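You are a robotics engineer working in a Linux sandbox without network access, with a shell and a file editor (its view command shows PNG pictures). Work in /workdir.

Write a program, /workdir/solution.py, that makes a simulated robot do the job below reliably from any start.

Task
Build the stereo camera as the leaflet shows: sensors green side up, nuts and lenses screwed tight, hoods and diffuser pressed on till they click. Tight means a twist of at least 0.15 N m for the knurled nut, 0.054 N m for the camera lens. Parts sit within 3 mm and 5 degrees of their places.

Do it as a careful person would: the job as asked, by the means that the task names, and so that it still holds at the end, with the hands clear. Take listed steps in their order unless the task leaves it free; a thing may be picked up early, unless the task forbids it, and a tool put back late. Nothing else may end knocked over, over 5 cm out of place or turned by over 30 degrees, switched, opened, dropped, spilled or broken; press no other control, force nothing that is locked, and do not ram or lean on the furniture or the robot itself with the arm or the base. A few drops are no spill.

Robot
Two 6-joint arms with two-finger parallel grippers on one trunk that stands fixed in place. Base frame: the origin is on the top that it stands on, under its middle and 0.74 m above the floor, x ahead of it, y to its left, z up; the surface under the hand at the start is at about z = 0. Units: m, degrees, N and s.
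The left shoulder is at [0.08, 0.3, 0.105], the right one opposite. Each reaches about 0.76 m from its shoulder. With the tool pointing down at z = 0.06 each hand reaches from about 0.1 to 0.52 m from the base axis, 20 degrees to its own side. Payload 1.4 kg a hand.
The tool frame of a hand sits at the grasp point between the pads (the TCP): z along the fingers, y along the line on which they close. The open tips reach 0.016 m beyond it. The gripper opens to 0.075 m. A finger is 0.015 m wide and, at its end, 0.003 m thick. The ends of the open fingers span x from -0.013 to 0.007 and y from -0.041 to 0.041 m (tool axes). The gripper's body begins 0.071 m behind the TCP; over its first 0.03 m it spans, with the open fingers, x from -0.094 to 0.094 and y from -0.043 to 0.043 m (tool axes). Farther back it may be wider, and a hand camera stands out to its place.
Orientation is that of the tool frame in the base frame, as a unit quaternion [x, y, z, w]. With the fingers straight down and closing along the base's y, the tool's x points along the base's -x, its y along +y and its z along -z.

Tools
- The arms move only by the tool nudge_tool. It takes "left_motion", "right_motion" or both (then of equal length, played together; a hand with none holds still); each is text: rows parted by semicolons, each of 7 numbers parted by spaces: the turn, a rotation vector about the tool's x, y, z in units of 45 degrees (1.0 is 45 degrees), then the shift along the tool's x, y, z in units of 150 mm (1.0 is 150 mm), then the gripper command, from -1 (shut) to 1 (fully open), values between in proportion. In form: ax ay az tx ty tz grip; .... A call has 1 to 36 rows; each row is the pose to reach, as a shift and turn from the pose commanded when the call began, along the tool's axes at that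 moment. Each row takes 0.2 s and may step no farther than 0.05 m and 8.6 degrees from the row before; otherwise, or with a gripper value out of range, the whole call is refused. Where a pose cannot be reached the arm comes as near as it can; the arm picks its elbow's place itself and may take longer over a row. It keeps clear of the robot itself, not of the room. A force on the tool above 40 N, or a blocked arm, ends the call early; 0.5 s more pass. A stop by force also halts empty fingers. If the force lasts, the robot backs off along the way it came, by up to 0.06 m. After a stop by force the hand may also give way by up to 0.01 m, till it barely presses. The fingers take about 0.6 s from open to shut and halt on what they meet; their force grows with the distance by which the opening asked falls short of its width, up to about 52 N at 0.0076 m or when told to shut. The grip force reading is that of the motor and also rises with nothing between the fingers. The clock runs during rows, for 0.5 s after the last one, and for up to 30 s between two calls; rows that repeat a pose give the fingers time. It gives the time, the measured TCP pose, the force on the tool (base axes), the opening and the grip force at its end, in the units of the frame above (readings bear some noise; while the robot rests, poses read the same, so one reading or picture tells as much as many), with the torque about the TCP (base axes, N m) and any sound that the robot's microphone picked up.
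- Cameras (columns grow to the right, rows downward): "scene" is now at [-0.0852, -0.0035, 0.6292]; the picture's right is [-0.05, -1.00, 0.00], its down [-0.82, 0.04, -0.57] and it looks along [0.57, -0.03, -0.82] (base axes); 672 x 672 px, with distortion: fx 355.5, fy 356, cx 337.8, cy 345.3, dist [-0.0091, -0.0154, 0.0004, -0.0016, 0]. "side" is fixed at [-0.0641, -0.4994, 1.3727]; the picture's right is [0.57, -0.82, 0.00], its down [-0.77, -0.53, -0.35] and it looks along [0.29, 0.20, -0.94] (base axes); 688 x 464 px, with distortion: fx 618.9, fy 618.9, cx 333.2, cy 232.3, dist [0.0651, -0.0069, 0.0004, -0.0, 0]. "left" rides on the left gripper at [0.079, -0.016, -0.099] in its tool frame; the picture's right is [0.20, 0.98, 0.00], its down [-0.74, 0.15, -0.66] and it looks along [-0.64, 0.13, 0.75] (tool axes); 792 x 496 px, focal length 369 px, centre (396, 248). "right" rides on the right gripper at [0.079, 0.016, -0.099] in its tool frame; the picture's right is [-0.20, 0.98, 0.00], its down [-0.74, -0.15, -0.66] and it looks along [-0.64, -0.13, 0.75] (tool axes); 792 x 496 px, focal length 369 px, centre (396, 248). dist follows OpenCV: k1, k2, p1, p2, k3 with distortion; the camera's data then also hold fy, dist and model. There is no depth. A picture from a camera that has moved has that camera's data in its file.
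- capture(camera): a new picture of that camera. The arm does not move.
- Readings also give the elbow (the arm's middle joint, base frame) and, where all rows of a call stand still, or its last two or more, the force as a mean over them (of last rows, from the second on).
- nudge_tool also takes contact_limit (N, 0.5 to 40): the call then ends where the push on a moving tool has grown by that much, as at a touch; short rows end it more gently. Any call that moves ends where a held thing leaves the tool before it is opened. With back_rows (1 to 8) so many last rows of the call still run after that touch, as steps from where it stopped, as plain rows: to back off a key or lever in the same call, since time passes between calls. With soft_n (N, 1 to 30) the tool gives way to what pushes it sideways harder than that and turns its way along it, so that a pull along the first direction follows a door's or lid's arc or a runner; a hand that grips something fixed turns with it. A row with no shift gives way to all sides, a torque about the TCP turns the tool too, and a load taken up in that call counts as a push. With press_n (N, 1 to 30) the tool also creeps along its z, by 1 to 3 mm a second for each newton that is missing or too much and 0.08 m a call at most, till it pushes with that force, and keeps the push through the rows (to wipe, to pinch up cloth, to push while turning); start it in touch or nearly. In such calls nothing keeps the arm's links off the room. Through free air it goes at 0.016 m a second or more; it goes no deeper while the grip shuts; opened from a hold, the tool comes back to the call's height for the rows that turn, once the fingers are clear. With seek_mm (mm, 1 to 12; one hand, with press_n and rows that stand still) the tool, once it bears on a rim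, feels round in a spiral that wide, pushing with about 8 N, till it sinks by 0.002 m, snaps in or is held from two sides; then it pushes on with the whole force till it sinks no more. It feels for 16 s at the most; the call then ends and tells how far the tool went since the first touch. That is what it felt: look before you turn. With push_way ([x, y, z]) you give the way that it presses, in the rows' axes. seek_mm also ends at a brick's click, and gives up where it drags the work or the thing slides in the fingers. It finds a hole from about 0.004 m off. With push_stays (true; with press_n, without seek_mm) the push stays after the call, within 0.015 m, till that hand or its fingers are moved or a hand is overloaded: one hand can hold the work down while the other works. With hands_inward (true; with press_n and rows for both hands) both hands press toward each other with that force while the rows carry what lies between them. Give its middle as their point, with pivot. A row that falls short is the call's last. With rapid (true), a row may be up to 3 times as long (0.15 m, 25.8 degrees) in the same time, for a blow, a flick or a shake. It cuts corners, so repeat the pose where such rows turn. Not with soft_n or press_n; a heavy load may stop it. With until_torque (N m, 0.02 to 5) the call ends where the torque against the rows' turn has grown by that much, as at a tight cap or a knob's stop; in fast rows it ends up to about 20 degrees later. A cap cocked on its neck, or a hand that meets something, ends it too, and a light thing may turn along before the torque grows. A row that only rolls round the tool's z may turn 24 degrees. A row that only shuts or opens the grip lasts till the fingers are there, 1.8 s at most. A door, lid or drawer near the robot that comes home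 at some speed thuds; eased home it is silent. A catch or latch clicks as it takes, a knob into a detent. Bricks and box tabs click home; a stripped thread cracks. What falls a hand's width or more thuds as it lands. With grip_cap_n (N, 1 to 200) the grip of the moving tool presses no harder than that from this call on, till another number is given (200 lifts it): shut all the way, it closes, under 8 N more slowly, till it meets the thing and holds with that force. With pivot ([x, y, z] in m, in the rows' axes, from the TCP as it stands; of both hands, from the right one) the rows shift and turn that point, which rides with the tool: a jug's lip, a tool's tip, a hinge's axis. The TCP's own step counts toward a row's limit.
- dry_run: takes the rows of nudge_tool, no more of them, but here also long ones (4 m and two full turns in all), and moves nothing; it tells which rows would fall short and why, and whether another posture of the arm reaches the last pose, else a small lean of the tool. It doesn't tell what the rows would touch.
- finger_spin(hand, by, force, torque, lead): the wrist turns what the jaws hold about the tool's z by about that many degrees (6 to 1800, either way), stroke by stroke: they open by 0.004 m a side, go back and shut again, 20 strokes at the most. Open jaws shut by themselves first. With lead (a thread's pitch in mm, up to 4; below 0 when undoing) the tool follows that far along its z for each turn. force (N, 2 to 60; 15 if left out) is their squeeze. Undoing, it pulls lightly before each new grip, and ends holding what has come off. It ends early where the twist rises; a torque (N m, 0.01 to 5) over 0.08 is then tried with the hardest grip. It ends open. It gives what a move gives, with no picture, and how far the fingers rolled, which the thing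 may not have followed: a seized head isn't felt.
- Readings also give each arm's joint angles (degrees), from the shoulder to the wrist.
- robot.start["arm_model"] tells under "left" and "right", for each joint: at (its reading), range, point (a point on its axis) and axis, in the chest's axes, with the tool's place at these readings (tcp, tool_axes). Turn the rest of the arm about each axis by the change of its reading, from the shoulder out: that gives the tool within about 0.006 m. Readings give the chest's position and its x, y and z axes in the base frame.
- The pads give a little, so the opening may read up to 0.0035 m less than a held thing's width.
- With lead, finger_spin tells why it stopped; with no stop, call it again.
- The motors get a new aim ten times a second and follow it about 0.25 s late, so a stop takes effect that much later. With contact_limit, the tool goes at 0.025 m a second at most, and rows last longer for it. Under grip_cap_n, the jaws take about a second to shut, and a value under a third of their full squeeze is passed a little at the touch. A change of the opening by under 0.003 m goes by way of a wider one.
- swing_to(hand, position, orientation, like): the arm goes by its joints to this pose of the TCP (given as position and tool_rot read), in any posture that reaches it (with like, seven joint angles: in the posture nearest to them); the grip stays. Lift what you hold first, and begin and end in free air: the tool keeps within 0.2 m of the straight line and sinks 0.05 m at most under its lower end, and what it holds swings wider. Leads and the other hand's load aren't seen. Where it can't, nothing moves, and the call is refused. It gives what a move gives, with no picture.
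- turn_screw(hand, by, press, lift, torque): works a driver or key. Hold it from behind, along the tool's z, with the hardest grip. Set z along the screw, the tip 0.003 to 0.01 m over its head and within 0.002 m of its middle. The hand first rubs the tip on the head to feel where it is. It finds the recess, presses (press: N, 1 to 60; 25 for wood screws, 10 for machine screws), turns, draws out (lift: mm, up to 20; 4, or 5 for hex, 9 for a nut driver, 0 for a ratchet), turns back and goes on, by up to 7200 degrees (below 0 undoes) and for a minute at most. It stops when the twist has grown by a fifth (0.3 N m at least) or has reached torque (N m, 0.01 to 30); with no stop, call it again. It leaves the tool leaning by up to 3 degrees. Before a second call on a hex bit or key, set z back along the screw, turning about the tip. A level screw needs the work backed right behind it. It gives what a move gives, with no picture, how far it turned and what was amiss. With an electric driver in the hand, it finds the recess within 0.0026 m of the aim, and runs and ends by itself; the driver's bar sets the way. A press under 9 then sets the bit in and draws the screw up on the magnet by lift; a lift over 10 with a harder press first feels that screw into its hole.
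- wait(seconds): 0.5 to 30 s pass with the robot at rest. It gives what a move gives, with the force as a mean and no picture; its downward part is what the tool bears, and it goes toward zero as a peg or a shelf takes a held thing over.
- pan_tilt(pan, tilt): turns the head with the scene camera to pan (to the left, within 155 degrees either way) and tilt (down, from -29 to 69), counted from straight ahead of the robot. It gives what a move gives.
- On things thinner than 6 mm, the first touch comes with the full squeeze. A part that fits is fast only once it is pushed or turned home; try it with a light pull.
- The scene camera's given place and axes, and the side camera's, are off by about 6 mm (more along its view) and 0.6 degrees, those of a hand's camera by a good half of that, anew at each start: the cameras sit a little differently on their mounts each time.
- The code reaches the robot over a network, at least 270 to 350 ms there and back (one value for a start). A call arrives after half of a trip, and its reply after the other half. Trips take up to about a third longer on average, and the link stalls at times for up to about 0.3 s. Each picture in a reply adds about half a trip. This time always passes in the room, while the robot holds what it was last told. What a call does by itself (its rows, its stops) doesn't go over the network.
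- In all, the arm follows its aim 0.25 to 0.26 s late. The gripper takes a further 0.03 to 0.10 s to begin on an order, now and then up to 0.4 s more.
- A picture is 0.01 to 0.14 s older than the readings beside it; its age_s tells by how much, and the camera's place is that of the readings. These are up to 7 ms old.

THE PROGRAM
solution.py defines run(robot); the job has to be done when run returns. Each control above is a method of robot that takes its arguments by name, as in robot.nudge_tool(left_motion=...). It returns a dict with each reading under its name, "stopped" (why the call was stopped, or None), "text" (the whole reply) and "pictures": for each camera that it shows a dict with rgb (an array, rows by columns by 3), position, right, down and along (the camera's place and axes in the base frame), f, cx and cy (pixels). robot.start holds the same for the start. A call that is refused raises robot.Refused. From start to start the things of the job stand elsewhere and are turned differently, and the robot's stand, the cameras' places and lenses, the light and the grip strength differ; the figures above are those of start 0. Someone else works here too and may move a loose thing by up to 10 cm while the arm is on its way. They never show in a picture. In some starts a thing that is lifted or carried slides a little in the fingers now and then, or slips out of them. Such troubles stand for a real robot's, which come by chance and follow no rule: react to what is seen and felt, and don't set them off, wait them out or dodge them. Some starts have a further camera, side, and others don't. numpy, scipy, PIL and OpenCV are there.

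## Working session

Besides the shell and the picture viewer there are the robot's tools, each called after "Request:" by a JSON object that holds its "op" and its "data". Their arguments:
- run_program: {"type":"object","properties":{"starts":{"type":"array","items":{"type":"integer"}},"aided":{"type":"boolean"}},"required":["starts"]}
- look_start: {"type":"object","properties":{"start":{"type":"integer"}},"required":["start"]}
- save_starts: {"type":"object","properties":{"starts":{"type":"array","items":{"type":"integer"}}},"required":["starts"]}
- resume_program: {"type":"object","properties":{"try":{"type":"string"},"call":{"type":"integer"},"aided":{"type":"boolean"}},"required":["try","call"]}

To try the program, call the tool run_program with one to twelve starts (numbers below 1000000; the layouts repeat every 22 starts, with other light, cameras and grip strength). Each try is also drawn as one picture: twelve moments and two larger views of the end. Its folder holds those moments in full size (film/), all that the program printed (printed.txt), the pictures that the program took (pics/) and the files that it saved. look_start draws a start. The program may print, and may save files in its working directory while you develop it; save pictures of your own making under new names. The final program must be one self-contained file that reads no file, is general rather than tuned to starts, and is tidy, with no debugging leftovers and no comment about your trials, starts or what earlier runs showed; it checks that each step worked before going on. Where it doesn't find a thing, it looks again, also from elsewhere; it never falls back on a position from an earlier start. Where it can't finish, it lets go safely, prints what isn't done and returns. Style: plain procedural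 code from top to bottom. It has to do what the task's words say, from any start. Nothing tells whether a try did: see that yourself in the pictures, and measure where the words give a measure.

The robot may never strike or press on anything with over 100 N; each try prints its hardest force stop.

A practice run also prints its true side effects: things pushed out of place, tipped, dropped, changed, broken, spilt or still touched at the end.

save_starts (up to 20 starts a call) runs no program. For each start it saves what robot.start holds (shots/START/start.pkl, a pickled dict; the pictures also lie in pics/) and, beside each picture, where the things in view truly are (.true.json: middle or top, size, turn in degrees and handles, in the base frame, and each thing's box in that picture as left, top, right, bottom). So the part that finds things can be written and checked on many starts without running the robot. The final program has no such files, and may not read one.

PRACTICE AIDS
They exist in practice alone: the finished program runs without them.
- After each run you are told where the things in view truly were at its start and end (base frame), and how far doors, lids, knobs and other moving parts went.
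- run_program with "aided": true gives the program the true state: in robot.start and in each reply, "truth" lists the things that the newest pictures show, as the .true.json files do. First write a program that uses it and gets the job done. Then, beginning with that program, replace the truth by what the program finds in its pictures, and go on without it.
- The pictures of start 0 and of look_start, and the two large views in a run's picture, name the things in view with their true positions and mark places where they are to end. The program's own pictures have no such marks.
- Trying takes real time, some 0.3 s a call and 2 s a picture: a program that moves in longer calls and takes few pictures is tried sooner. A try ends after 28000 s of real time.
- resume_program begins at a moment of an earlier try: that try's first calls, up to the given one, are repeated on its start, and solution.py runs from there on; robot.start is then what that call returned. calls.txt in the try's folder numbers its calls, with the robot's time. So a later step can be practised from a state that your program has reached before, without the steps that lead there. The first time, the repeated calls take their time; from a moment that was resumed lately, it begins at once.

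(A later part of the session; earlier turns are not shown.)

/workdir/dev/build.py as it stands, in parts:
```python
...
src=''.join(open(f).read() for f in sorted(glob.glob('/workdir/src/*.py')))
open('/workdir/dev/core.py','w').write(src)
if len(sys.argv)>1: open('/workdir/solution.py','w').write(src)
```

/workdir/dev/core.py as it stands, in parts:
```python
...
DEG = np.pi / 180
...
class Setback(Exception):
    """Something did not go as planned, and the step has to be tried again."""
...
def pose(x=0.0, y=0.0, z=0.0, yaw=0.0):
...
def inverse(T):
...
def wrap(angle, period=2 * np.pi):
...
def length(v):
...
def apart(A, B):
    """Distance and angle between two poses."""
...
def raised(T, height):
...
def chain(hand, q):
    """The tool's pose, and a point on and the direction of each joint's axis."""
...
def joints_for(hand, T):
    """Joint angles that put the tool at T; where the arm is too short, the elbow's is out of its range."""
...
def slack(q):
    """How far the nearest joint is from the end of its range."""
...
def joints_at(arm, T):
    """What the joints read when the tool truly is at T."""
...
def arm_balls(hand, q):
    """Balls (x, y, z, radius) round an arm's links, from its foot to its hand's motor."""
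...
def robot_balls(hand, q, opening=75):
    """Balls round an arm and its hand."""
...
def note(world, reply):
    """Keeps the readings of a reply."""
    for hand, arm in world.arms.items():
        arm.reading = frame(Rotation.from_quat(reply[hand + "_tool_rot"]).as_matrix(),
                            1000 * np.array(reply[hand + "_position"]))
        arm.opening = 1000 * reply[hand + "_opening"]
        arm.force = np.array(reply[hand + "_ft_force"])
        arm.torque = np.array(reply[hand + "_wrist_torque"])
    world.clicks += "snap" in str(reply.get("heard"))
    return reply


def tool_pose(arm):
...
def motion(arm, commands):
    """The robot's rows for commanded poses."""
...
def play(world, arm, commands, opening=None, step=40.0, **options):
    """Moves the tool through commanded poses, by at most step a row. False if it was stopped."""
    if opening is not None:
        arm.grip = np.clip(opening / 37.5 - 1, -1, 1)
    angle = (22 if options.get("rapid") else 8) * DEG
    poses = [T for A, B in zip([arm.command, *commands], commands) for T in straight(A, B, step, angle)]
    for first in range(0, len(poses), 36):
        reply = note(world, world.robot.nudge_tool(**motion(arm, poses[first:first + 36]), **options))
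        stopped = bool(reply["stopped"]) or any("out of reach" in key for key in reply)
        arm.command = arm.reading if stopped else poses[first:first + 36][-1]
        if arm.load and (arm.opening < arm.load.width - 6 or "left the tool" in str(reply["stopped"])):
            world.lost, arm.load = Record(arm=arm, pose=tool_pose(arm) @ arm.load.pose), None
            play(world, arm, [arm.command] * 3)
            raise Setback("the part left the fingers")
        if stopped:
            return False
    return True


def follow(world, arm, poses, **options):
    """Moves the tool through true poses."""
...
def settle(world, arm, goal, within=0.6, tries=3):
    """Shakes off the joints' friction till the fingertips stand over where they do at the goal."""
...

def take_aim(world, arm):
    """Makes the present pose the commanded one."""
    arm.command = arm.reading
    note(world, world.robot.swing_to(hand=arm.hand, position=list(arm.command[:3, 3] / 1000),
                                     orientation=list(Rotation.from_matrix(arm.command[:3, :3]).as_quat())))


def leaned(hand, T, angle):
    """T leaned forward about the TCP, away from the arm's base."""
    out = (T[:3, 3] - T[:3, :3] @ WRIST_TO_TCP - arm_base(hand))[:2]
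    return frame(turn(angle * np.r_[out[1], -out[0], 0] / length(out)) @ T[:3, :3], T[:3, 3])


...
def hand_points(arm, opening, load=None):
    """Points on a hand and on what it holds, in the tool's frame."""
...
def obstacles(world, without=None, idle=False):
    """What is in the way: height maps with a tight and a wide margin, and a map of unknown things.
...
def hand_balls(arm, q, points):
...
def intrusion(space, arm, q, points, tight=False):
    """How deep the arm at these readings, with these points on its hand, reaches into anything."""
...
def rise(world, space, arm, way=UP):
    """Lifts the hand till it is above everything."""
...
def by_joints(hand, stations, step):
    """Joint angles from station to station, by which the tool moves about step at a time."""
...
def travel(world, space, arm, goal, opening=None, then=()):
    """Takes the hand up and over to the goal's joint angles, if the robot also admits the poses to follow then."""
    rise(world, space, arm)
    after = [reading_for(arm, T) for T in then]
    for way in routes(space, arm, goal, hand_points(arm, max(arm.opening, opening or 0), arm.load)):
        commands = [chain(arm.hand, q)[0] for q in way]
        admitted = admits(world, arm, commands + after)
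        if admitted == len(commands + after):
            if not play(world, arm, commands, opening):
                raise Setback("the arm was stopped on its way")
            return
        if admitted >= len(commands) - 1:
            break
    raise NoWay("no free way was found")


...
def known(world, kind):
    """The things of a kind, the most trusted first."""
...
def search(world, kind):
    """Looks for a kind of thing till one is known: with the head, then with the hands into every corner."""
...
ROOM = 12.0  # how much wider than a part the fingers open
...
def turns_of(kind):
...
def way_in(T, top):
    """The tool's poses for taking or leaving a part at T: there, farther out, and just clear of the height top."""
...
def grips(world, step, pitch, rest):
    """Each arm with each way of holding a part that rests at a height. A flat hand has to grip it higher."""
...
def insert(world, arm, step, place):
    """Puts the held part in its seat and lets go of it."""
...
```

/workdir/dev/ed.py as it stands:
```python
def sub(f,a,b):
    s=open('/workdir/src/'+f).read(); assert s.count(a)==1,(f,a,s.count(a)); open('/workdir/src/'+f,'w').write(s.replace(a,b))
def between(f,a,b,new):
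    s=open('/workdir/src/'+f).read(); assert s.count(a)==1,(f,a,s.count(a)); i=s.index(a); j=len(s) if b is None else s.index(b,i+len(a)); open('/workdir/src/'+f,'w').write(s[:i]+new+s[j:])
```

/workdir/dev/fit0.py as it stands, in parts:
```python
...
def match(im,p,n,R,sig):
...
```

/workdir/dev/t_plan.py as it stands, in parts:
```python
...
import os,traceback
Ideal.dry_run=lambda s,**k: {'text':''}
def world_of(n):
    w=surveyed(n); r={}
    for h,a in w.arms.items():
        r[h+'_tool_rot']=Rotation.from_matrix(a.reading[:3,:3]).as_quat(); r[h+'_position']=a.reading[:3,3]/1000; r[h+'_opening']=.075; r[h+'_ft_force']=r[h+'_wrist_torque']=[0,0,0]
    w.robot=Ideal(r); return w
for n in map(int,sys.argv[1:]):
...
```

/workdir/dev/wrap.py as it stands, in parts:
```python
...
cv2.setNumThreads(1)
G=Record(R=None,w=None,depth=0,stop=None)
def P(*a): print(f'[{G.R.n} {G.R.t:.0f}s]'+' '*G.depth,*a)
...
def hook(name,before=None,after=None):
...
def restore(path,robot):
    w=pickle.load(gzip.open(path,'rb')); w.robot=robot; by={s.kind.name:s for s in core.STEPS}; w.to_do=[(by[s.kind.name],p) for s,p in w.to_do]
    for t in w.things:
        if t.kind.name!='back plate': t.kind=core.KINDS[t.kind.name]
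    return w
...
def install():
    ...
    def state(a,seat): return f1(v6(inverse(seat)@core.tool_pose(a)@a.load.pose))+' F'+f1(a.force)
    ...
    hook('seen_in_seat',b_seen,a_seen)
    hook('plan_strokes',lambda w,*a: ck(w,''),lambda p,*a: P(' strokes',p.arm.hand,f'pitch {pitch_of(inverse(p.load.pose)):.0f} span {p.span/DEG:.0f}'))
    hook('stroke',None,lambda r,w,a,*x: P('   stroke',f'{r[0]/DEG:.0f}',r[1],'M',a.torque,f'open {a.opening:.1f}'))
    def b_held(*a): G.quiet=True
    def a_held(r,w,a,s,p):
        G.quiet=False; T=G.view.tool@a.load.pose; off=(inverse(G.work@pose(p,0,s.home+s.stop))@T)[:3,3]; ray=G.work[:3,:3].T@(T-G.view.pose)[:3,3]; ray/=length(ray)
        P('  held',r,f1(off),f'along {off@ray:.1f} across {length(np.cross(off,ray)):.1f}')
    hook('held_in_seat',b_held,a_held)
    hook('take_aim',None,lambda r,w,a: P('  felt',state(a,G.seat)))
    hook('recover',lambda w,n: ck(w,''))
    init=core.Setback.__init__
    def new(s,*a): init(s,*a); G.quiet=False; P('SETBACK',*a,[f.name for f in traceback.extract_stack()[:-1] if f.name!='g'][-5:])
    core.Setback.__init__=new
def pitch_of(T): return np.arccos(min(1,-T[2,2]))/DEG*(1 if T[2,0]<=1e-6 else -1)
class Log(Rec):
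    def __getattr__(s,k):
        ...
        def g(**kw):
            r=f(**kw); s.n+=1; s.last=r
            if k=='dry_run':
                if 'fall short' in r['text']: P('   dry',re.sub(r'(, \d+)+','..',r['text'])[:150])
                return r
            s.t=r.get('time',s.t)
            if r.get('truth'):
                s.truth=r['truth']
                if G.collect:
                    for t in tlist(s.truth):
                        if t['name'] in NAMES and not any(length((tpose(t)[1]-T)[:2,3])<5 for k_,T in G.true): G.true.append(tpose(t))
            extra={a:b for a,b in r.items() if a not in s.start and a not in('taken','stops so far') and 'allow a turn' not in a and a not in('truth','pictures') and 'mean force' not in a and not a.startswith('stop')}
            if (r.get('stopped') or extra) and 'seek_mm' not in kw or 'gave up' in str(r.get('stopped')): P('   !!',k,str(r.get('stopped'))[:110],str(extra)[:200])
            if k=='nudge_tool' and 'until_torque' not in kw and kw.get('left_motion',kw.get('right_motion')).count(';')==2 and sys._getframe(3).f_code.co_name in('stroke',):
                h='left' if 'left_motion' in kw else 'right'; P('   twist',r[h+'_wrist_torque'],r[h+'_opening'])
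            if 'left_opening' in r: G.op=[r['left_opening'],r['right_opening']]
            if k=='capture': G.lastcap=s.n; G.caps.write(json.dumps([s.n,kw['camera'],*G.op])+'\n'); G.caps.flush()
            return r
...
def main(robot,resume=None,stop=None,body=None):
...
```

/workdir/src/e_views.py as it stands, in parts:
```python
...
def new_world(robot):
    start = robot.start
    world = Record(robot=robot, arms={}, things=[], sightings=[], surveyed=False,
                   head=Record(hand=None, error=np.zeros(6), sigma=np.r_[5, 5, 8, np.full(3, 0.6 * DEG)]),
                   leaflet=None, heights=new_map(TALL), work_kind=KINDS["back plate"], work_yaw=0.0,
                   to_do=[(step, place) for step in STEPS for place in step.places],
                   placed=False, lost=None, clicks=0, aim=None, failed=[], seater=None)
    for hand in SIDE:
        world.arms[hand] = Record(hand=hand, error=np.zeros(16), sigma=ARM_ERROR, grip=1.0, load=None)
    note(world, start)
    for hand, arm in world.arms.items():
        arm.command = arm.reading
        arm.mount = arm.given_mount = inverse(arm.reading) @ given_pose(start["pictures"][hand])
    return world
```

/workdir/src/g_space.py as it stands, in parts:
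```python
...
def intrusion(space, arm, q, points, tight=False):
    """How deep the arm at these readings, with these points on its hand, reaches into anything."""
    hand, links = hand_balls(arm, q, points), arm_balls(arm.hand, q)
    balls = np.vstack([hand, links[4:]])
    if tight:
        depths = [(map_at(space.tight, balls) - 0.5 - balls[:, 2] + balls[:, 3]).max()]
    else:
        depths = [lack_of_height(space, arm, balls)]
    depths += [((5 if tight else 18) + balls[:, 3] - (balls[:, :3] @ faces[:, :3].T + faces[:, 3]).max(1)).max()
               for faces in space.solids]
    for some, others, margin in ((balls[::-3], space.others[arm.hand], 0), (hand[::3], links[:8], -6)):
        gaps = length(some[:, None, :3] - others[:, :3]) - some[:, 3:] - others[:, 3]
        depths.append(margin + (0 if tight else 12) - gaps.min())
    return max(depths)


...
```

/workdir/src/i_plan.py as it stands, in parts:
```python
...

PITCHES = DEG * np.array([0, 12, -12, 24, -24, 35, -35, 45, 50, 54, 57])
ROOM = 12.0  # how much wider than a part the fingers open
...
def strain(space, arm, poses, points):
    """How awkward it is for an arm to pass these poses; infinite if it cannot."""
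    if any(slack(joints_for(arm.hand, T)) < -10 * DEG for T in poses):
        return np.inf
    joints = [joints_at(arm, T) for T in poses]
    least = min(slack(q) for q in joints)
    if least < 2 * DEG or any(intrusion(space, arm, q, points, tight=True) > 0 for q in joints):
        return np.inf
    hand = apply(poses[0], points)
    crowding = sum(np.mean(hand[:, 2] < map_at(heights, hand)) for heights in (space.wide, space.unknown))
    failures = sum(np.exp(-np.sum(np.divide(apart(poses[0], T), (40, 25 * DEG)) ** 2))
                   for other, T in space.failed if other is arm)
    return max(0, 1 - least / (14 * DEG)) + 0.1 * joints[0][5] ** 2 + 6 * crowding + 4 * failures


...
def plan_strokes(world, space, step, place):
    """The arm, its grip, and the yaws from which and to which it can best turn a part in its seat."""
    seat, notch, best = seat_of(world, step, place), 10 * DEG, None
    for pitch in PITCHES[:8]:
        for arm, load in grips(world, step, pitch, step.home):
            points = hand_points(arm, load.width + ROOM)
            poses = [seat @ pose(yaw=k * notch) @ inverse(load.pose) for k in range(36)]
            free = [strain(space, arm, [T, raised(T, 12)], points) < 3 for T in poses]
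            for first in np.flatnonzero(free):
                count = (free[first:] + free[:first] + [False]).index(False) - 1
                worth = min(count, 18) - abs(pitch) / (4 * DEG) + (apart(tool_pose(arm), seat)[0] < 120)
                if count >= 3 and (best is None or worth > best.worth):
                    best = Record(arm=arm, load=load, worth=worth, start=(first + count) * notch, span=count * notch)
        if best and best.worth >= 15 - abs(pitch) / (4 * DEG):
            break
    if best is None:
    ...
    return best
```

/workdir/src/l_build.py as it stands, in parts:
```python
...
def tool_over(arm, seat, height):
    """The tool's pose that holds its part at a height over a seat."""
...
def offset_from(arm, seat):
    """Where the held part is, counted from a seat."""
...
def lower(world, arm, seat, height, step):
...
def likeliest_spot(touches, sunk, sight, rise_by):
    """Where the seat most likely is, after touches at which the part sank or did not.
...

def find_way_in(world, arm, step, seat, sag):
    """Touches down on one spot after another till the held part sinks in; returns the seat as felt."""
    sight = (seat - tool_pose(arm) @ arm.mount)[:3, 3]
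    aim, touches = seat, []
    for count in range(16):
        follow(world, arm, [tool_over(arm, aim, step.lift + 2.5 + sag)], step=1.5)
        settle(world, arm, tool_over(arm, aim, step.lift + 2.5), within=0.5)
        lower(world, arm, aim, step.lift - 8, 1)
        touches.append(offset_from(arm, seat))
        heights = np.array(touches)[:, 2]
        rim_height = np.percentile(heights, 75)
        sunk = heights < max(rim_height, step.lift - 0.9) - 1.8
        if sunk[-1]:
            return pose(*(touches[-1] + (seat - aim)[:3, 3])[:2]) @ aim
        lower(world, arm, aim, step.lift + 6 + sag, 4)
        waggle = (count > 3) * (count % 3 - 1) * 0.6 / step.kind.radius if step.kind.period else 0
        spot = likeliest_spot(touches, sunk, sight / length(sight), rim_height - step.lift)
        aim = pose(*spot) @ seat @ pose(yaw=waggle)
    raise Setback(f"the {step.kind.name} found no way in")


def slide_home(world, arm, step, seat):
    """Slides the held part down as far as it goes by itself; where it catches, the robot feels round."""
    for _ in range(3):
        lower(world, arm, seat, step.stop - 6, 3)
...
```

```bash
cd /workdir/dev; python - <<'EOF'
from ed import *
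sub('d_motion.py','''        arm.opening = 1000 * reply[hand + "_opening"]
''','''        arm.joints = list(reply[hand + "_joint angles"])
        arm.opening = 1000 * reply[hand + "_opening"]
''')
sub('d_motion.py','''        arm.command = arm.reading if stopped else poses[first:first + 36][-1]
''','''        arm.command = poses[first:first + 36][-1]
        if stopped:
            for either in world.arms.values():
                either.command, either.aim_is_exact = either.reading, False
''')
between('d_motion.py','def take_aim(','def leaned(','''def take_aim(world, arm, T):
    """Makes T, which lies close by, the commanded pose. After a stop, readings tell that pose only roughly."""
    arm.command, arm.aim_is_exact = T, True
    note(world, world.robot.swing_to(hand=arm.hand, position=list(T[:3, 3] / 1000), like=arm.joints,
                                     orientation=list(Rotation.from_matrix(T[:3, :3]).as_quat())))


''')
sub('l_build.py','take_aim(world, arm)','take_aim(world, arm, arm.reading)')
sub('e_views.py','arm.command = arm.reading','arm.command, arm.aim_is_exact = arm.reading, False')
sub('g_space.py','''    rise(world, space, arm)
    after =''','''    rise(world, space, arm)
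    if not arm.aim_is_exact:
        take_aim(world, arm, arm.command)
    after =''')
s=open('wrap.py').read()
s=s.replace("hook('take_aim',None,lambda r,w,a: P('  felt',state(a,G.seat)))","hook('take_aim',None,lambda r,w,a,T: sys._getframe(2).f_code.co_name=='slide_home' and P('  felt',state(a,G.seat)))")
s=s.replace("    for t in w.things:\n        if t.kind.name!='back plate'","    for a in w.arms.values(): vars(a).setdefault('aim_is_exact',False)\n    for t in w.things:\n        if t.kind.name!='back plate'")
s=s.replace("def new(s,*a): init(s,*a); G.quiet=False; P(","def new(s,*a):\n        G.setbacks+=1\n        if G.setbacks>G.most: P('too many setbacks'); raise SystemExit\n        init(s,*a); G.quiet=False; P(")
s=s.replace("G=Record(R=None,","G=Record(setbacks=0,most=8,R=None,")
open('wrap.py','w').write(s)
s=open('t_plan.py').read().replace("Ideal.dry_run=","Ideal.swing_to=lambda s,**k: s.r\nIdeal.dry_run=").replace("r[h+'_opening']=.075;","r[h+'_opening']=.075; r[h+'_joint angles']=[0];"); open('t_plan.py','w').write(s)
EOF
python build.py; cat > ../solution.py <<'EOF'
import sys
sys.path.insert(0,'/workdir/dev')
import wrap as W,core,numpy as np
from core import *
from wrap import P,f1
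def body(w):
    step,place=w.to_do[0]; a=w.arms['left']; t=known(w,step.kind)[0]; sp=obstacles(w,t,idle=True); print(t.spot.pose[:3,3])
    for pitch in DEG*np.array([0,6,-6,12,-12,-18,24,-24,-30,-35]):
        for arm,load in grips(w,step,pitch,0):
            if arm is not a: continue
            pts=hand_points(a,load.width+ROOM)
            for turned in turns_of(step.kind):
                T=t.spot.pose@turned@inverse(load.pose); Ps=way_in(T,8); J=[joints_at(a,U) for U in Ps]
                if min(slack(q) for q in J)<-3*DEG: continue
                q=J[-1]; up=joints_at(a,raised(Ps[-1],60)); way=by_joints(a.hand,[joints_for(a.hand,a.command),up,J[-1],J[0]],50)
                cm=[chain(a.hand,q)[0] for q in way]; some=np.unique(np.linspace(len(cm)-1,0,36).round().astype(int))
                tx=w.robot.r.dry_run(**motion(a,[cm[k] for k in some]))['text']
                import re
                print(round(pitch/DEG),load.width,(J[0]/DEG).round(),'slack',round(min(slack(q) for q in J)/DEG),'intr',[round(intrusion(sp,a,q,pts,True)) for q in J],len(some),re.sub(r'(, \d+)+','..',tx)[:150])
    print(W.G.R.last.keys())
def run(robot):
    W.main(robot,resume='/workdir/runs/028_start23/w102.pkl.gz',body=body)
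EOF
python t_map.py 23
```

```text
(no output)
```

Request:
{"op": "resume_program", "data": {"try": "028_start23", "call": 102}}

```text
start 23: the program ran to its end; ended at 210 s after 33 calls; force stops 0; side effects: none; picture: runs/031_start23/film.png
truly, at the start (base frame, m): camera back plate middle [0.35, 0.262, 0.027], turned -90.0 degrees; sensor board middle [0.232, 0.488, 0.004], turned 44.0 degrees; light filter middle [0.398, 0.539, 0.016], turned -102.0 degrees; lens holder middle [0.303, 0.45, 0.012], turned -177.0 degrees; brass spacer middle [0.497, 0.556, 0.015], turned -123.0 degrees; sensor board middle [0.151, 0.337, 0.004], turned 92.0 degrees; light filter middle [0.383, 0.467, 0.016], turned -102.0 degrees; lens holder middle [0.467, 0.461, 0.012], turned -49.0 degrees; brass spacer middle [0.169, 0.399, 0.015], turned -3.0 degrees; blue projector middle [0.409, 0.011, 0.023], turned -19.0 degrees; orange front plate middle [0.264, 0.219, 0.019], turned -84.0 degrees; knurled nut middle [0.161, 0.153, 0.008], turned -71.0 degrees; camera lens middle [0.484, 0.214, 0.017], turned -41.0 degrees; lens hood middle [0.179, 0.245, 0.018], turned -99.0 degrees; knurled nut middle [0.433, 0.171, 0.008], turned -86.0 degrees; camera lens middle [0.408, 0.107, 0.017], turned -87.0 degrees
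truly, at the end (base frame, m): camera back plate middle [0.35, 0.262, 0.027], turned -90.0 degrees; sensor board middle [0.349, 0.322, 0.012], turned 90.0 degrees; light filter middle [0.398, 0.539, 0.016], turned -102.0 degrees; lens holder middle [0.303, 0.45, 0.012], turned -177.0 degrees; brass spacer middle [0.497, 0.556, 0.015], turned -123.0 degrees; sensor board middle [0.151, 0.337, 0.004], turned 92.0 degrees; light filter middle [0.383, 0.467, 0.016], turned -102.0 degrees; lens holder middle [0.467, 0.461, 0.012], turned -49.0 degrees; brass spacer middle [0.169, 0.399, 0.015], turned -3.0 degrees; blue projector middle [0.409, 0.011, 0.023], turned -19.0 degrees; orange front plate middle [0.264, 0.219, 0.019], turned -84.0 degrees; knurled nut middle [0.161, 0.153, 0.008], turned -71.0 degrees; camera lens middle [0.484, 0.214, 0.017], turned -41.0 degrees; lens hood middle [0.179, 0.245, 0.018], turned -99.0 degrees; knurled nut middle [0.433, 0.171, 0.008], turned -86.0 degrees; camera lens middle [0.408, 0.107, 0.017], turned -87.0 degrees
```

```bash
cd /workdir; cat runs/031_start23/out.txt | cut -c1-250
```

```text
[153.03 337.78   0.  ]
0 36 [ 40. -29.  61. -29.  -2.  55.] slack 22 intr [2, 0, 2] 9 left hand would fall short: row 7.. (row 7: the arm would meet the robot's body; short by 0.017 m and 0.0 degrees; no clear posture reaches the last p
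0 36 [ -1. -37.  64. -23.  -2. -83.] slack 17 intr [11, 14, 16] 30 left hand would fall short: row 26.. (row 26: the arm would meet the robot's body; short by 0.003 m and 8.0 degrees; no clear posture reaches the last
0 40 [ 16. -22.  58. -32.  -2. -11.] slack 25 intr [31, 32, 27] 17 left hand would fall short: row 14.. (row 14: the arm would meet the robot's body; short by 0.014 m and 7.0 degrees; no clear posture reaches the last
6 36 [ 33. -33.  62. -28.   4.  62.] slack 21 intr [7, 5, 5] 9 left hand would fall short: row 7.. (row 7: the arm would meet the robot's body; short by 0.029 m and 0.0 degrees; no clear posture reaches the last p
6 36 [  9. -37.  63. -22.  -8. -94.] slack 15 intr [13, 16, 16] 30 left hand would fall short: row 26.. (row 26: the arm would meet the robot's body; short by 0.003 m and 6.0 degrees; no clear posture reaches the last
6 40 [ 18. -30.  61. -33.  -3. -13.] slack 22 intr [27, 33, 33] 17 left hand would fall short: row 13.. (row 13: the arm would meet the robot's body; short by 0.007 m and 4.0 degrees; no clear posture reaches the last
-6 36 [ 46. -23.  59. -29.  -6.  49.] slack 22 intr [-1, -6, -2] 9 left hand would fall short: row 7.. (row 7: the arm would meet the robot's body; short by 0.005 m and 0.0 degrees; no clear posture reaches the last p
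-6 36 [-11. -35.  65. -25.   4. -74.] slack 18 intr [10, 14, 17] 30 left hand would fall short: row 25.. (row 25: the arm would meet the robot's body; short by 0.002 m and 3.0 degrees; no clear posture reaches the last
-6 40 [ 15. -15.  55. -30.  -0. -10.] slack 23 intr [30, 23, 20] 17 left hand would fall short: row 14.. (row 14: the arm would meet the robot's body; short by 0.004 m and 2.0 degrees; no clear posture reaches the last
12 36 [ 25. -37.  63. -27.   9.  70.] slack 20 intr [9, 8, 10] 9 left hand would fall short: row 6.. (row 6: the arm would meet the robot's body; short by 0.004 m and 0.0 degrees; no clear posture reaches the last p
12 36 [  19.  -35.   62.  -20.  -13. -104.] slack 11 intr [16, 17, 16] 30 left hand would fall short: row 27.. (row 27: the arm would meet the robot's body; short by 0.006 m and 9.0 degrees; no clear posture reaches the last
12 40 [ 21. -38.  64. -33.  -6. -15.] slack 19 intr [17, 22, 25] 17 left hand would fall short: row 13.. (row 13: the arm would meet the robot's body; short by 0.013 m and 7.0 degrees; no clear posture reaches the last
-12 36 [ 51. -17.  58. -29.  -9.  44.] slack 22 intr [-1, -8, -7] 9 left hand would fall short: row 8.. (row 8: the arm would meet the robot's body; short by 0.018 m and 0.0 degrees; no clear posture reaches the last p
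-12 36 [-20. -31.  66. -26.   9. -64.] slack 17 intr [7, 12, 15] 30 left hand would fall short: row 25.. (row 25: the arm would meet the robot's body; short by 0.004 m and 6.0 degrees; no clear posture reaches the last
-12 40 [ 14.  -8.  52. -28.   1.  -8.] slack 22 intr [21, 15, 18] 17 left hand would fall short: row 15.. (row 15: the arm would meet the robot's body; short by 0.02 m and 0.0 degrees; no clear posture reaches the last 
-18 36 [ 54. -10.  56. -28. -12.  40.] slack 21 intr [-1, -8, -12] 9 every row is in reach
-18 36 [-27. -26.  66. -27.  13. -56.] slack 17 intr [3, 8, 11] 30 left hand would fall short: row 24.. (row 24: the arm would meet the robot's body; short by 0.005 m and 8.0 degrees; no clear posture reaches the last
-18 40 [ 81. -64.  74. -11. -19. 105.] slack 4 intr [25, 22, 17] 18 left hand would fall short: row 12.. (row 12: the arm would meet the robot's body; short by 0.01 m and 6.0 degrees; no clear posture reaches the last 
-18 40 [ 13.  -1.  48. -26.   1.  -7.] slack 19 intr [11, 12, 12] 17 left hand would fall short: row 16.. (row 16: the arm would meet the robot's body; short by 0.027 m and 0.0 degrees; no clear posture reaches the last
24 36 [  5. -38.  64. -23.  22.  89.] slack 15 intr [11, 15, 17] 9 left hand would fall short: row 6.. (row 6: the arm would meet the robot's body; short by 0.008 m and 1.0 degrees; no clear posture reaches the last p
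24 40 [ 29. -55.  69. -32. -12. -22.] slack 14 intr [0, 0, 4] 18 left hand would fall short: row 13.. (row 13: the arm would meet the robot's body; short by 0.012 m and 7.0 degrees; no clear posture reaches the last
-24 36 [ 57.  -4.  54. -27. -15.  36.] slack 19 intr [4, -3, -10] 10 every row is in reach
-24 36 [-33. -19.  65. -28.  17. -49.] slack 18 intr [12, 7, 11] 30 left hand would fall short: row 23.. (row 23: the arm would meet the robot's body; short by 0.003 m and 3.0 degrees; no clear posture reaches the last
-24 40 [105. -59.  76.  -9. -25.  80.] slack 2 intr [27, 28, 24] 18 left hand would fall short: row 11.. (row 11: joint 4 at its end (1 is at the shoulder); short by 0.004 m and 2.0 degrees; no clear posture reaches th
-24 40 [ 12.   6.  45. -23.   2.  -6.] slack 16 intr [7, 6, 3] 18 left hand would fall short: row 18 (row 18: the arm would meet the robot's body; short by 0.018 m and 0.0 degrees; no clear posture reaches the last p
-30 36 [ 60.   3.  51. -25. -17.  32.] slack 18 intr [10, 3, -1] 10 every row is in reach
-30 36 [-38. -12.  64. -28.  20. -43.] slack 19 intr [23, 16, 12] 30 left hand would fall short: row 19.. (row 19: the arm would meet the robot's body; short by 0.004 m and 4.0 degrees; no clear posture reaches the last
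-30 40 [124. -49.  78. -10. -27.  58.] slack 3 intr [27, 32, 31] 19 left hand would fall short: row 11.. (row 11: joint 4 at its end (1 is at the shoulder); short by 0.004 m and 2.0 degrees; no clear posture reaches th
-30 40 [ 12.  13.  42. -21.   3.  -5.] slack 14 intr [10, 3, -4] 18 every row is in reach
-35 36 [ 62.   9.  49. -24. -18.  29.] slack 16 intr [14, 7, 2] 11 every row is in reach
-35 36 [-42.  -5.  63. -28.  22. -38.] slack 20 intr [33, 25, 12] 30 left hand would fall short: row 19.. (row 19: the arm would meet the robot's body; short by 0.003 m and 3.0 degrees; no clear posture reaches the last
-35 40 [134. -38.  80. -14. -27.  45.] slack 3 intr [29, 30, 32] 20 left hand would fall short: row 12.. (row 12: the arm would meet the robot's body; short by 0.012 m and 7.0 degrees; no clear posture reaches the last
-35 40 [ 11.  18.  39. -18.   3.  -4.] slack 11 intr [20, 12, 5] 18 left hand would fall short: row 14.. (row 14: joint 4 at its end (1 is at the shoulder); short by 0.004 m and 2.0 degrees; another posture of the arm 
dict_keys(['stopped', 'text', 'time', 'left_position', 'left_tool_rot', 'left_ft_force', 'left_wrist_torque', 'left_opening', 'left_grip_force', 'left_joint angles', 'left_elbow', 'right_position', 'right_tool_rot', 'right_ft_force', 'right_wrist_tor
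```

View /workdir/view/c.png

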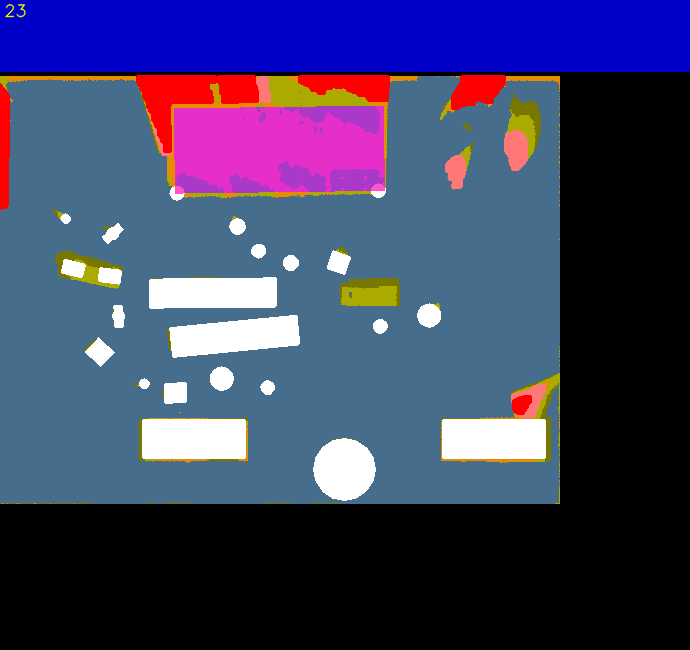

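```bash
cd /workdir/dev; cat > /tmp/sc.py <<'EOF'
import sys; sys.path.insert(0,'/workdir/dev')
from off import *
import re
w=wrap.restore('/workdir/runs/028_start23/w102.pkl.gz',None); a=w.arms['left']
for l in open('/workdir/runs/031_start23/out.txt'):
    m=re.match(r'(-?\d+) (\d+) \[(.*?)\] slack.*?\] (\d+) (.*)',l)
    if not m or 'joint 4' in l: continue
    q=np.array(list(map(float,m[3].split())))*DEG; pts=hand_points(a,int(m[2])+12); hand=hand_balls(a,q,pts); links=arm_balls('left',q)[:8]
    g=length(hand[:,None,:3]-links[:,:3])-links[:,3]; i,j=np.unravel_index(g.argmin(),g.shape)
    rb=robot_balls('left',q,48)[17:]; g2=length(rb[:,None,:3]-links[:,:3])-links[:,3]-rb[:,3:]; k,n=np.unravel_index(g2.argmin(),g2.shape)
    r=re.search(r'row (\d+)',m[5]); print(m[1],m[2],'OK' if 'every' in m[5] else f'no {int(m[4])-int(r[1])}',round(g.min()),pts[i].round(),j,'| balls',round(g2.min()),k,n)
EOF
python /tmp/sc.py | sort -k3,3 -k5,5n
```

```text
-18 36 OK 4 [  6.  51. -71.] 1 | balls 3 8 1
-24 36 OK 11 [  6.  51. -71.] 1 | balls 9 8 1
-30 36 OK 20 [  6.  51. -71.] 1 | balls 16 8 1
-30 40 OK -10 [ 105.  -24. -108.] 2 | balls -16 1 3
-35 36 OK 28 [  6.  51. -50.] 1 | balls 20 9 0
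-35 40 no 8 -40 [-64.  26. -71.] 0 | balls -73 7 0
-12 40 no 2 -39 [ 103.  -36. -108.] 2 | balls -42 1 2
-6 40 no 3 -39 [  94.  -34. -116.] 2 | balls -44 1 2
0 40 no 3 -37 [  85.  -32. -124.] 2 | balls -45 1 1
-18 40 no 6 -36 [-84.  26. -50.] 0 | balls -56 0 1
6 40 no 4 -35 [  71.  -29. -107.] 1 | balls -46 1 1
-18 40 no 1 -31 [ 105.  -24. -108.] 2 | balls -33 1 2
12 40 no 4 -28 [  71.  -29. -107.] 1 | balls -42 1 1
12 36 no 3 -23 [-54. -51. -71.] 1 | balls -28 4 1
-24 40 no 0 -21 [ 105.  -24. -108.] 2 | balls -25 1 2
6 36 no 4 -21 [-44. -51. -71.] 1 | balls -29 4 1
0 36 no 4 -20 [-34. -51. -71.] 1 | balls -31 4 1
24 36 no 3 -18 [ -4.  51. -71.] 1 | balls -29 8 1
12 36 no 3 -17 [  6.  51. -71.] 1 | balls -23 8 1
-12 36 no 5 -16 [-27. -43. -95.] 1 | balls -29 4 1
6 36 no 2 -16 [  6.  51. -71.] 1 | balls -19 8 1
-6 36 no 5 -15 [-34. -51. -71.] 1 | balls -29 4 1
24 40 no 5 -15 [  6. -43. -95.] 1 | balls -50 2 1
-18 36 no 6 -12 [-27. -43. -95.] 1 | balls -27 4 1
0 36 no 2 -12 [  6.  51. -71.] 1 | balls -13 8 1
-24 36 no 7 -11 [  6. -43. -95.] 1 | balls -22 4 1
-30 36 no 11 -10 [  6. -43. -95.] 1 | balls -19 4 1
-35 36 no 11 -8 [  6. -43. -95.] 1 | balls -16 4 1
-6 36 no 2 -6 [  6.  51. -71.] 1 | balls -6 8 1
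-12 36 no 1 -1 [  6.  51. -71.] 1 | balls -3 8 1
```

```bash
cd /workdir/dev; python - <<'EOF'
from ed import *
sub('g_space.py','(hand[::3], links[:8], -6)','(hand, links[:8], 2)')
sub('i_plan.py','[0, 12, -12, 24, -24, 35, -35, 45, 50, 54, 57]','[0, 12, -12, 18, -18, 24, -24, 30, -30, 35, -35, 45, 50, 54, 57]')
sub('i_plan.py','''    failures = sum(np.exp(-np.sum(np.divide(apart(poses[0], T), (40, 25 * DEG)) ** 2))
                   for other, T in space.failed if other is arm)
''','''    failures = sum(np.exp(-np.sum(np.divide(apart(poses[0], T), spread) ** 2))
                   for other, T in space.failed if other is arm for spread in ((40, 25 * DEG), (10, 3 * DEG)))
''')
sub('i_plan.py','6 * crowding + 4 * failures','6 * crowding + 2.5 * failures')
sub('i_plan.py','for pitch in PITCHES[:8]:','for pitch in PITCHES[PITCHES < 46 * DEG]:')
between('l_build.py','def find_way_in(','def slide_home(','''def find_way_in(world, arm, step, seat, sag):
    """Touches down on one spot after another till the held part sinks in; returns the seat as felt."""
    sight = (seat - tool_pose(arm) @ arm.mount)[:3, 3]
    touches, spot, trim = [], np.zeros(2), np.zeros(2)
    for count in range(16):
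        waggle = (count > 4) * (count % 3 - 1) * 0.6 / step.kind.radius if step.kind.period else 0
        wanted = pose(*spot) @ seat @ pose(yaw=waggle)
        aim = pose(*trim) @ wanted
        follow(world, arm, [tool_over(arm, aim, step.lift + 2.5 + sag)], step=1.5)
        settle(world, arm, tool_over(arm, wanted, step.lift + 2.5), within=0.5)
        lower(world, arm, aim, step.lift - 8, 1)
        touches.append(offset_from(arm, seat))
        heights = np.array(touches)[:, 2]
        rim_height = np.percentile(heights, 75)
        sunk = heights < max(rim_height, step.lift - 0.9) - 1.8
        if sunk[-1]:
            return pose(*touches[-1][:2] - spot) @ aim
        lower(world, arm, aim, step.lift + 6 + sag, 4)
        trim = np.clip(trim + 0.5 * (spot - touches[-1][:2]), -4, 4)
        spot = likeliest_spot(touches, sunk, sight / length(sight), rim_height - step.lift)
    raise Setback(f"the {step.kind.name} found no way in")


''')
EOF
python build.py; (python t_plan.py 22 23 5 8 12 14 > /tmp/p1.txt 2>&1 &) ; python t_plan.py 15 16 17 19 20 21; sleep 15; cat /tmp/p1.txt;  cat > ../solution.py <<'EOF'
import sys
sys.path.insert(0,'/workdir/dev')
import wrap
def run(robot):
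    wrap.main(robot)
EOF
cp ../solution.py stub.py
```

```text
Traceback (most recent call last):
  File "/workdir/dev/t_plan.py", line 21, in <module>
    down=go_over(w,a,p.poses,p.load.width+ROOM,-p.poses[0][:3,2]); follow(w,a,down+p.poses[::-1],opening=p.load.width); a.load=p.load; forget(w,[p.thing])
  File "/workdir/dev/core.py", line 1634, in go_over
    travel(world, space, arm, joints_at(arm, down[0]), opening, then=down[::4] + poses[::-1])
    ~~~~~~^^^^^^^^^^^^^^^^^^^^^^^^^^^^^^^^^^^^^^^^^^^^^^^^^^^^^^^^^^^^^^^^^^^^^^^^^^^^^^^^^^^
  File "/workdir/dev/core.py", line 1204, in travel
    take_aim(world, arm, arm.command)
    ~~~~~~~~^^^^^^^^^^^^^^^^^^^^^^^^^
  File "/workdir/dev/core.py", line 614, in take_aim
    note(world, world.robot.swing_to(hand=arm.hand, position=list(T[:3, 3] / 1000), like=arm.joints,
                                                                                         ^^^^^^^^^^
AttributeError: 'types.SimpleNamespace' object has no attribute 'joints'Traceback (most recent call last):
  File "/workdir/dev/t_plan.py", line 21, in <module>
    down=go_over(w,a,p.poses,p.load.width+ROOM,-p.poses[0][:3,2]); follow(w,a,down+p.poses[::-1],opening=p.load.width); a.load=p.load; forget(w,[p.thing])
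  File "/workdir/dev/core.py", line 1634, in go_over
    travel(world, space, arm, joints_at(arm, down[0]), opening, then=down[::4] + poses[::-1])
    ~~~~~~^^^^^^^^^^^^^^^^^^^^^^^^^^^^^^^^^^^^^^^^^^^^^^^^^^^^^^^^^^^^^^^^^^^^^^^^^^^^^^^^^^^
  File "/workdir/dev/core.py", line 1204, in travel
    take_aim(world, arm, arm.command)
    ~~~~~~~~^^^^^^^^^^^^^^^^^^^^^^^^^
  File "/workdir/dev/core.py", line 614, in take_aim
    note(world, world.robot.swing_to(hand=arm.hand, position=list(T[:3, 3] / 1000), like=arm.joints,
                                                                                         ^^^^^^^^^^
AttributeError: 'types.SimpleNamespace' object has no attribute 'joints'
```

```bash
cd /workdir/dev; sed -i 's/w.robot=Ideal(r); return w/w.robot=Ideal(r); note(w,w.robot.r); return w/' t_plan.py; (python t_plan.py 22 23 5 8 12 14 > /tmp/p1.txt 2>&1 &) ; python t_plan.py 15 16 17 19 20 21; sleep 15; cat /tmp/p1.txt
```

```text
15: boar l0 boar l0 filt l0 filt l0 hold l0 hold l0 proj l0 spac l0 spac l0 plat l0 nut l0[l0/210] nut l0[l0/240] lens l0[l0/200] lens l0[l0/230] hood l0 hood l0 diff l12  10s rows 835
16: boar l0 boar l12 filt l0 filt l0 hold l0 hold l0 proj l0 spac l0 spac l35>l0 plat l0 nut l0[l0/230] nut l18[l0/240] lens l0[l0/230] lens l12[l0/240] hood l0 hood l24 diff l0  14s rows 936
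17: boar l0 boar l24 filt l0 filt r0 hold r0 hold l24 proj r-18 spac l0 spac r0 plat r0 nut r0[r0/210] nut r0[r0/180] lens r0[r0/210] lens r24[r0/190] hood r0 hood r0 diff r24  13s rows 1090
19: boar r0 boar r12 filt l12 filt r24 hold r0 hold r0 proj r12 spac r0 spac r18 plat r0 nut r0[r0/210] nut r24[r0/180] lens r12[r0/200] lens r12[r0/180] hood r0 hood r0 diff r24  11s rows 895
20: boar l24 boar r24 filt r0 filt r18 hold r0 hold r0 proj r0 spac r0 spac r0 plat r0 nut r0[r0/230] nut l30>r0[r0/200] lens r0[r0/230] lens r0[r0/210] hood r0 hood r0 diff r0  11s rows 1123
21: boar l0 boar l45>l0 filt l0 filt l0 hold l0 hold l0 proj l0 spac l0 spac l0 plat l0 nut l0[l0/230] nut l0[l0/240] lens l0[l0/230] lens l18[l0/240] hood l0 hood l18 diff r24>l0  13s rows 1052
22: boar l0 boar r0 filt l0 filt l18 hold l0 hold r0 proj l0 spac l0 spac r0 plat r0 nut r0[r0/210] nut r24[r0/180] lens r12[r0/210] lens r24[r0/190] hood r0 hood r50>r0 diff r0  12s rows 1068
23: boar l0 boar l-18 filt l0 filt l0 hold l0 hold l0 proj l0 spac l0 spac l18 plat l0 nut l0[l0/220] nut l0[l0/180] lens l0[l0/210] lens l0[l0/190] hood l0 hood l18 diff l0  10s rows 793
5: boar r0 boar l0>r0 filt l0 filt r24 hold r0 hold r0 proj l18 spac l0 spac r18 plat r0 nut l0[l0/230] nut r18[r0/180] lens r0[r0/200] lens !!THE LENS OR ITS PLACE IS OUT OF REACH@PLAN_PICK  hood r0 hood r12 diff r45>r0  13s rows 1157
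8: boar r0 boar l18 filt l0 filt l18 hold l0 hold l12 proj l12 spac l0 spac l24 plat l12 nut l0[l0/230] nut l24[l35/120] lens r30>l0[l0/230] lens l30>l18[l24/130] hood l24 hood l50>l18 diff r12  18s rows 1059
12: boar l0 boar r12 filt l0 filt r0 hold r0 hold r12 proj r0 spac r0 spac l0>r0 plat r0 nut l0[l0/230] nut r54>r0[r0/180] lens r0[r0/200] lens r18[r0/180] hood r0 hood r24 diff r12  14s rows 1231
14: boar l0 boar l0 filt l18 filt l12 hold l0 hold l12 proj r0 spac l0 spac l45>l0 plat l0 nut l0[l0/240] nut l24[l0/230] lens l0[l0/230] lens l0[l0/230] hood l0 hood l12 diff l12  12s rows 977
```

Request:
{"op": "run_program", "data": {"starts": [22,23,27,34], "aided": true}}

```text
start 22: the program ran to its end; ended at 2065 s after 1154 calls; force stops 0; side effects: none; picture: runs/032_start22/film.png
truly, at the start (base frame, m): camera back plate middle [0.351, -0.063, 0.027], turned 132.0 degrees; sensor board middle [0.193, -0.148, 0.004], turned 102.0 degrees; light filter middle [0.185, 0.187, 0.016], turned -26.0 degrees; lens holder middle [0.066, 0.143, 0.012], turned -147.0 degrees; brass spacer middle [0.138, -0.166, 0.015], turned 133.0 degrees; sensor board middle [0.331, 0.174, 0.004], turned 141.0 degrees; light filter middle [0.251, 0.155, 0.016], turned -26.0 degrees; lens holder middle [0.201, -0.031, 0.012], turned 110.0 degrees; brass spacer middle [0.433, -0.031, 0.015], turned -70.0 degrees; blue projector middle [0.417, 0.07, 0.023], turned 68.0 degrees; orange front plate middle [0.316, -0.155, 0.019], turned -50.0 degrees; knurled nut middle [0.565, -0.079, 0.008], turned -174.0 degrees; camera lens middle [0.591, -0.467, 0.017], turned -57.0 degrees; lens hood middle [0.489, -0.33, 0.018], turned -67.0 degrees; knurled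 nut middle [0.381, -0.327, 0.008], turned 139.0 degrees; camera lens middle [0.534, -0.18, 0.017], turned 114.0 degrees
truly, at the end (base frame, m): camera back plate middle [0.351, -0.063, 0.027], turned 132.0 degrees; sensor board middle [0.391, -0.107, 0.012], turned -47.0 degrees; light filter middle [0.311, -0.018, 0.018], turned -49.0 degrees; lens holder middle [0.31, -0.018, 0.032], turned 131.0 degrees; brass spacer middle [0.278, 0.017, 0.023], turned 123.0 degrees; sensor board middle [0.31, -0.018, 0.012], turned 132.0 degrees; light filter middle [0.391, -0.107, 0.018], turned -47.0 degrees; lens holder middle [0.392, -0.107, 0.032], turned 133.0 degrees; brass spacer middle [0.423, -0.142, 0.023], turned -72.0 degrees; blue projector middle [0.351, -0.063, 0.031], turned 42.0 degrees; orange front plate middle [0.352, -0.063, 0.042], turned 132.0 degrees; knurled nut middle [0.424, -0.142, 0.05], turned -129.0 degrees; camera lens middle [0.392, -0.107, 0.054], turned 13.0 degrees; lens hood middle [0.312, -0.018, 0.06], turned -10.0 degrees; knurled nut middle [0.278, 0.017, 0.05], turned -93.0 degrees; camera lens middle [0.31, -0.018, 0.054], turned 158.0 degrees

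start 23: the program ran to its end; ended at 2004 s after 1114 calls; force stops 0; side effects: none; picture: runs/032_start23/film.png
truly, at the start (base frame, m): camera back plate middle [0.35, 0.262, 0.027], turned -90.0 degrees; sensor board middle [0.232, 0.488, 0.004], turned 44.0 degrees; light filter middle [0.398, 0.539, 0.016], turned -102.0 degrees; lens holder middle [0.303, 0.45, 0.012], turned -177.0 degrees; brass spacer middle [0.497, 0.556, 0.015], turned -123.0 degrees; sensor board middle [0.151, 0.337, 0.004], turned 92.0 degrees; light filter middle [0.383, 0.467, 0.016], turned -102.0 degrees; lens holder middle [0.467, 0.461, 0.012], turned -49.0 degrees; brass spacer middle [0.169, 0.399, 0.015], turned -3.0 degrees; blue projector middle [0.409, 0.011, 0.023], turned -19.0 degrees; orange front plate middle [0.264, 0.219, 0.019], turned -84.0 degrees; knurled nut middle [0.161, 0.153, 0.008], turned -71.0 degrees; camera lens middle [0.484, 0.214, 0.017], turned -41.0 degrees; lens hood middle [0.179, 0.245, 0.018], turned -99.0 degrees; knurled nut middle [0.433, 0.171, 0.008], turned -86.0 degrees; camera lens middle [0.408, 0.107, 0.017], turned -87.0 degrees
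truly, at the end (base frame, m): camera back plate middle [0.348, 0.263, 0.027], turned -92.0 degrees; sensor board middle [0.349, 0.323, 0.012], turned 88.0 degrees; light filter middle [0.35, 0.323, 0.018], turned -92.0 degrees; lens holder middle [0.35, 0.323, 0.032], turned -92.0 degrees; brass spacer middle [0.345, 0.154, 0.022], turned -155.0 degrees; sensor board middle [0.346, 0.202, 0.012], turned -92.0 degrees; light filter middle [0.346, 0.202, 0.018], turned 88.0 degrees; lens holder middle [0.346, 0.203, 0.032], turned -91.0 degrees; brass spacer middle [0.351, 0.37, 0.022], turned 55.0 degrees; blue projector middle [0.348, 0.263, 0.031], turned 178.0 degrees; orange front plate middle [0.349, 0.263, 0.041], turned 88.0 degrees; knurled nut middle [0.345, 0.155, 0.049], turned 12.0 degrees; camera lens middle [0.35, 0.323, 0.054], turned 76.0 degrees; lens hood middle [0.179, 0.245, 0.018], turned -99.0 degrees; knurled nut middle [0.351, 0.371, 0.049], turned -179.0 degrees; camera lens middle [0.344, 0.076, 0.014], turned -65.0 degrees

start 27: the program ran to its end; ended at 2722 s after 1510 calls; force stops 0; side effects: cam hood0 is still touched; picture: runs/032_start27/film.png
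truly, at the start (base frame, m): camera back plate middle [0.357, -0.112, 0.027], turned -48.0 degrees; sensor board middle [0.204, 0.253, 0.004], turned -147.0 degrees; light filter middle [0.269, 0.198, 0.016], turned -69.0 degrees; lens holder middle [0.07, -0.15, 0.012], turned 77.0 degrees; brass spacer middle [0.405, 0.088, 0.015], turned 33.0 degrees; sensor board middle [0.185, -0.04, 0.004], turned -178.0 degrees; light filter middle [0.295, 0.129, 0.016], turned -69.0 degrees; lens holder middle [0.241, -0.252, 0.012], turned 105.0 degrees; brass spacer middle [0.299, 0.051, 0.015], turned 106.0 degrees; blue projector middle [0.485, 0.011, 0.023], turned -89.0 degrees; orange front plate middle [0.301, -0.166, 0.019], turned -45.0 degrees; knurled nut middle [0.524, -0.104, 0.008], turned 173.0 degrees; camera lens middle [0.317, -0.354, 0.017], turned -7.0 degrees; lens hood middle [0.527, -0.397, 0.018], turned -131.0 degrees; knurled nut middle [0.42, 0.043, 0.008], turned -28.0 degrees; camera lens middle [0.748, -0.308, 0.017], turned 169.0 degrees
truly, at the end (base frame, m): camera back plate middle [0.358, -0.11, 0.027], turned -52.0 degrees; sensor board middle [0.396, -0.157, 0.012], turned -52.0 degrees; light filter middle [0.321, -0.063, 0.018], turned 127.0 degrees; lens holder middle [0.395, -0.157, 0.032], turned 128.0 degrees; brass spacer middle [0.425, -0.195, 0.022], turned 31.0 degrees; sensor board middle [0.321, -0.063, 0.012], turned 127.0 degrees; light filter middle [0.395, -0.157, 0.018], turned 128.0 degrees; lens holder middle [0.321, -0.063, 0.032], turned 128.0 degrees; brass spacer middle [0.291, -0.024, 0.022], turned 13.0 degrees; blue projector middle [0.358, -0.11, 0.031], turned -142.0 degrees; orange front plate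 middle [0.358, -0.11, 0.041], turned -52.0 degrees; knurled nut middle [0.425, -0.195, 0.049], turned -164.0 degrees; camera lens middle [0.321, -0.063, 0.054], turned 32.0 degrees; lens hood middle [0.397, -0.159, 0.065], turned -156.0 degrees; knurled nut middle [0.291, -0.025, 0.049], turned -87.0 degrees; camera lens middle [0.395, -0.157, 0.054], turned -92.0 degrees

start 34: the program ran to its end; ended at 1036 s after 590 calls; force stops 0; side effects: none; picture: runs/032_start34/film.png
truly, at the start (base frame, m): camera back plate middle [0.337, -0.09, 0.027], turned -43.0 degrees; sensor board middle [0.064, -0.06, 0.004], turned 142.0 degrees; light filter middle [0.14, 0.057, 0.016], turned -43.0 degrees; lens holder middle [0.352, 0.1, 0.012], turned -98.0 degrees; brass spacer middle [0.155, -0.059, 0.015], turned -163.0 degrees; sensor board middle [0.227, 0.191, 0.004], turned 74.0 degrees; light filter middle [0.194, 0.007, 0.016], turned -43.0 degrees; lens holder middle [0.076, 0.121, 0.012], turned -152.0 degrees; brass spacer middle [0.409, 0.142, 0.015], turned 157.0 degrees; blue projector middle [0.172, -0.217, 0.023], turned -48.0 degrees; orange front plate middle [0.291, -0.178, 0.019], turned -40.0 degrees; knurled nut middle [0.429, 0.028, 0.008], turned 55.0 degrees; camera lens middle [0.467, -0.1, 0.017], turned -43.0 degrees; lens hood middle [0.374, -0.351, 0.018], turned 137.0 degrees; knurled nut middle [0.722, -0.172, 0.008], turned -65.0 degrees; camera lens middle [0.541, -0.483, 0.017], turned -88.0 degrees
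truly, at the end (base frame, m): camera back plate middle [0.337, -0.09, 0.027], turned -43.0 degrees; sensor board middle [0.381, -0.131, 0.012], turned 136.0 degrees; light filter middle [0.381, -0.13, 0.018], turned -42.0 degrees; lens holder middle [0.292, -0.049, 0.032], turned 137.0 degrees; brass spacer middle [0.155, -0.059, 0.015], turned -163.0 degrees; sensor board middle [0.293, -0.049, 0.012], turned -43.0 degrees; light filter middle [0.293, -0.049, 0.018], turned -43.0 degrees; lens holder middle [0.185, 0.03, 0.022], turned -64.0 degrees; brass spacer middle [0.409, 0.142, 0.015], turned 157.0 degrees; blue projector middle [0.172, -0.217, 0.023], turned -48.0 degrees; orange front plate middle [0.291, -0.178, 0.019], turned -40.0 degrees; knurled nut middle [0.429, 0.028, 0.008], turned 55.0 degrees; camera lens middle [0.467, -0.1, 0.017], turned -43.0 degrees; lens hood middle [0.374, -0.351, 0.018], turned 137.0 degrees; knurled nut middle [0.722, -0.172, 0.008], turned -65.0 degrees; camera lens middle [0.482, -0.535, 0.014], turned -49.0 degrees
```

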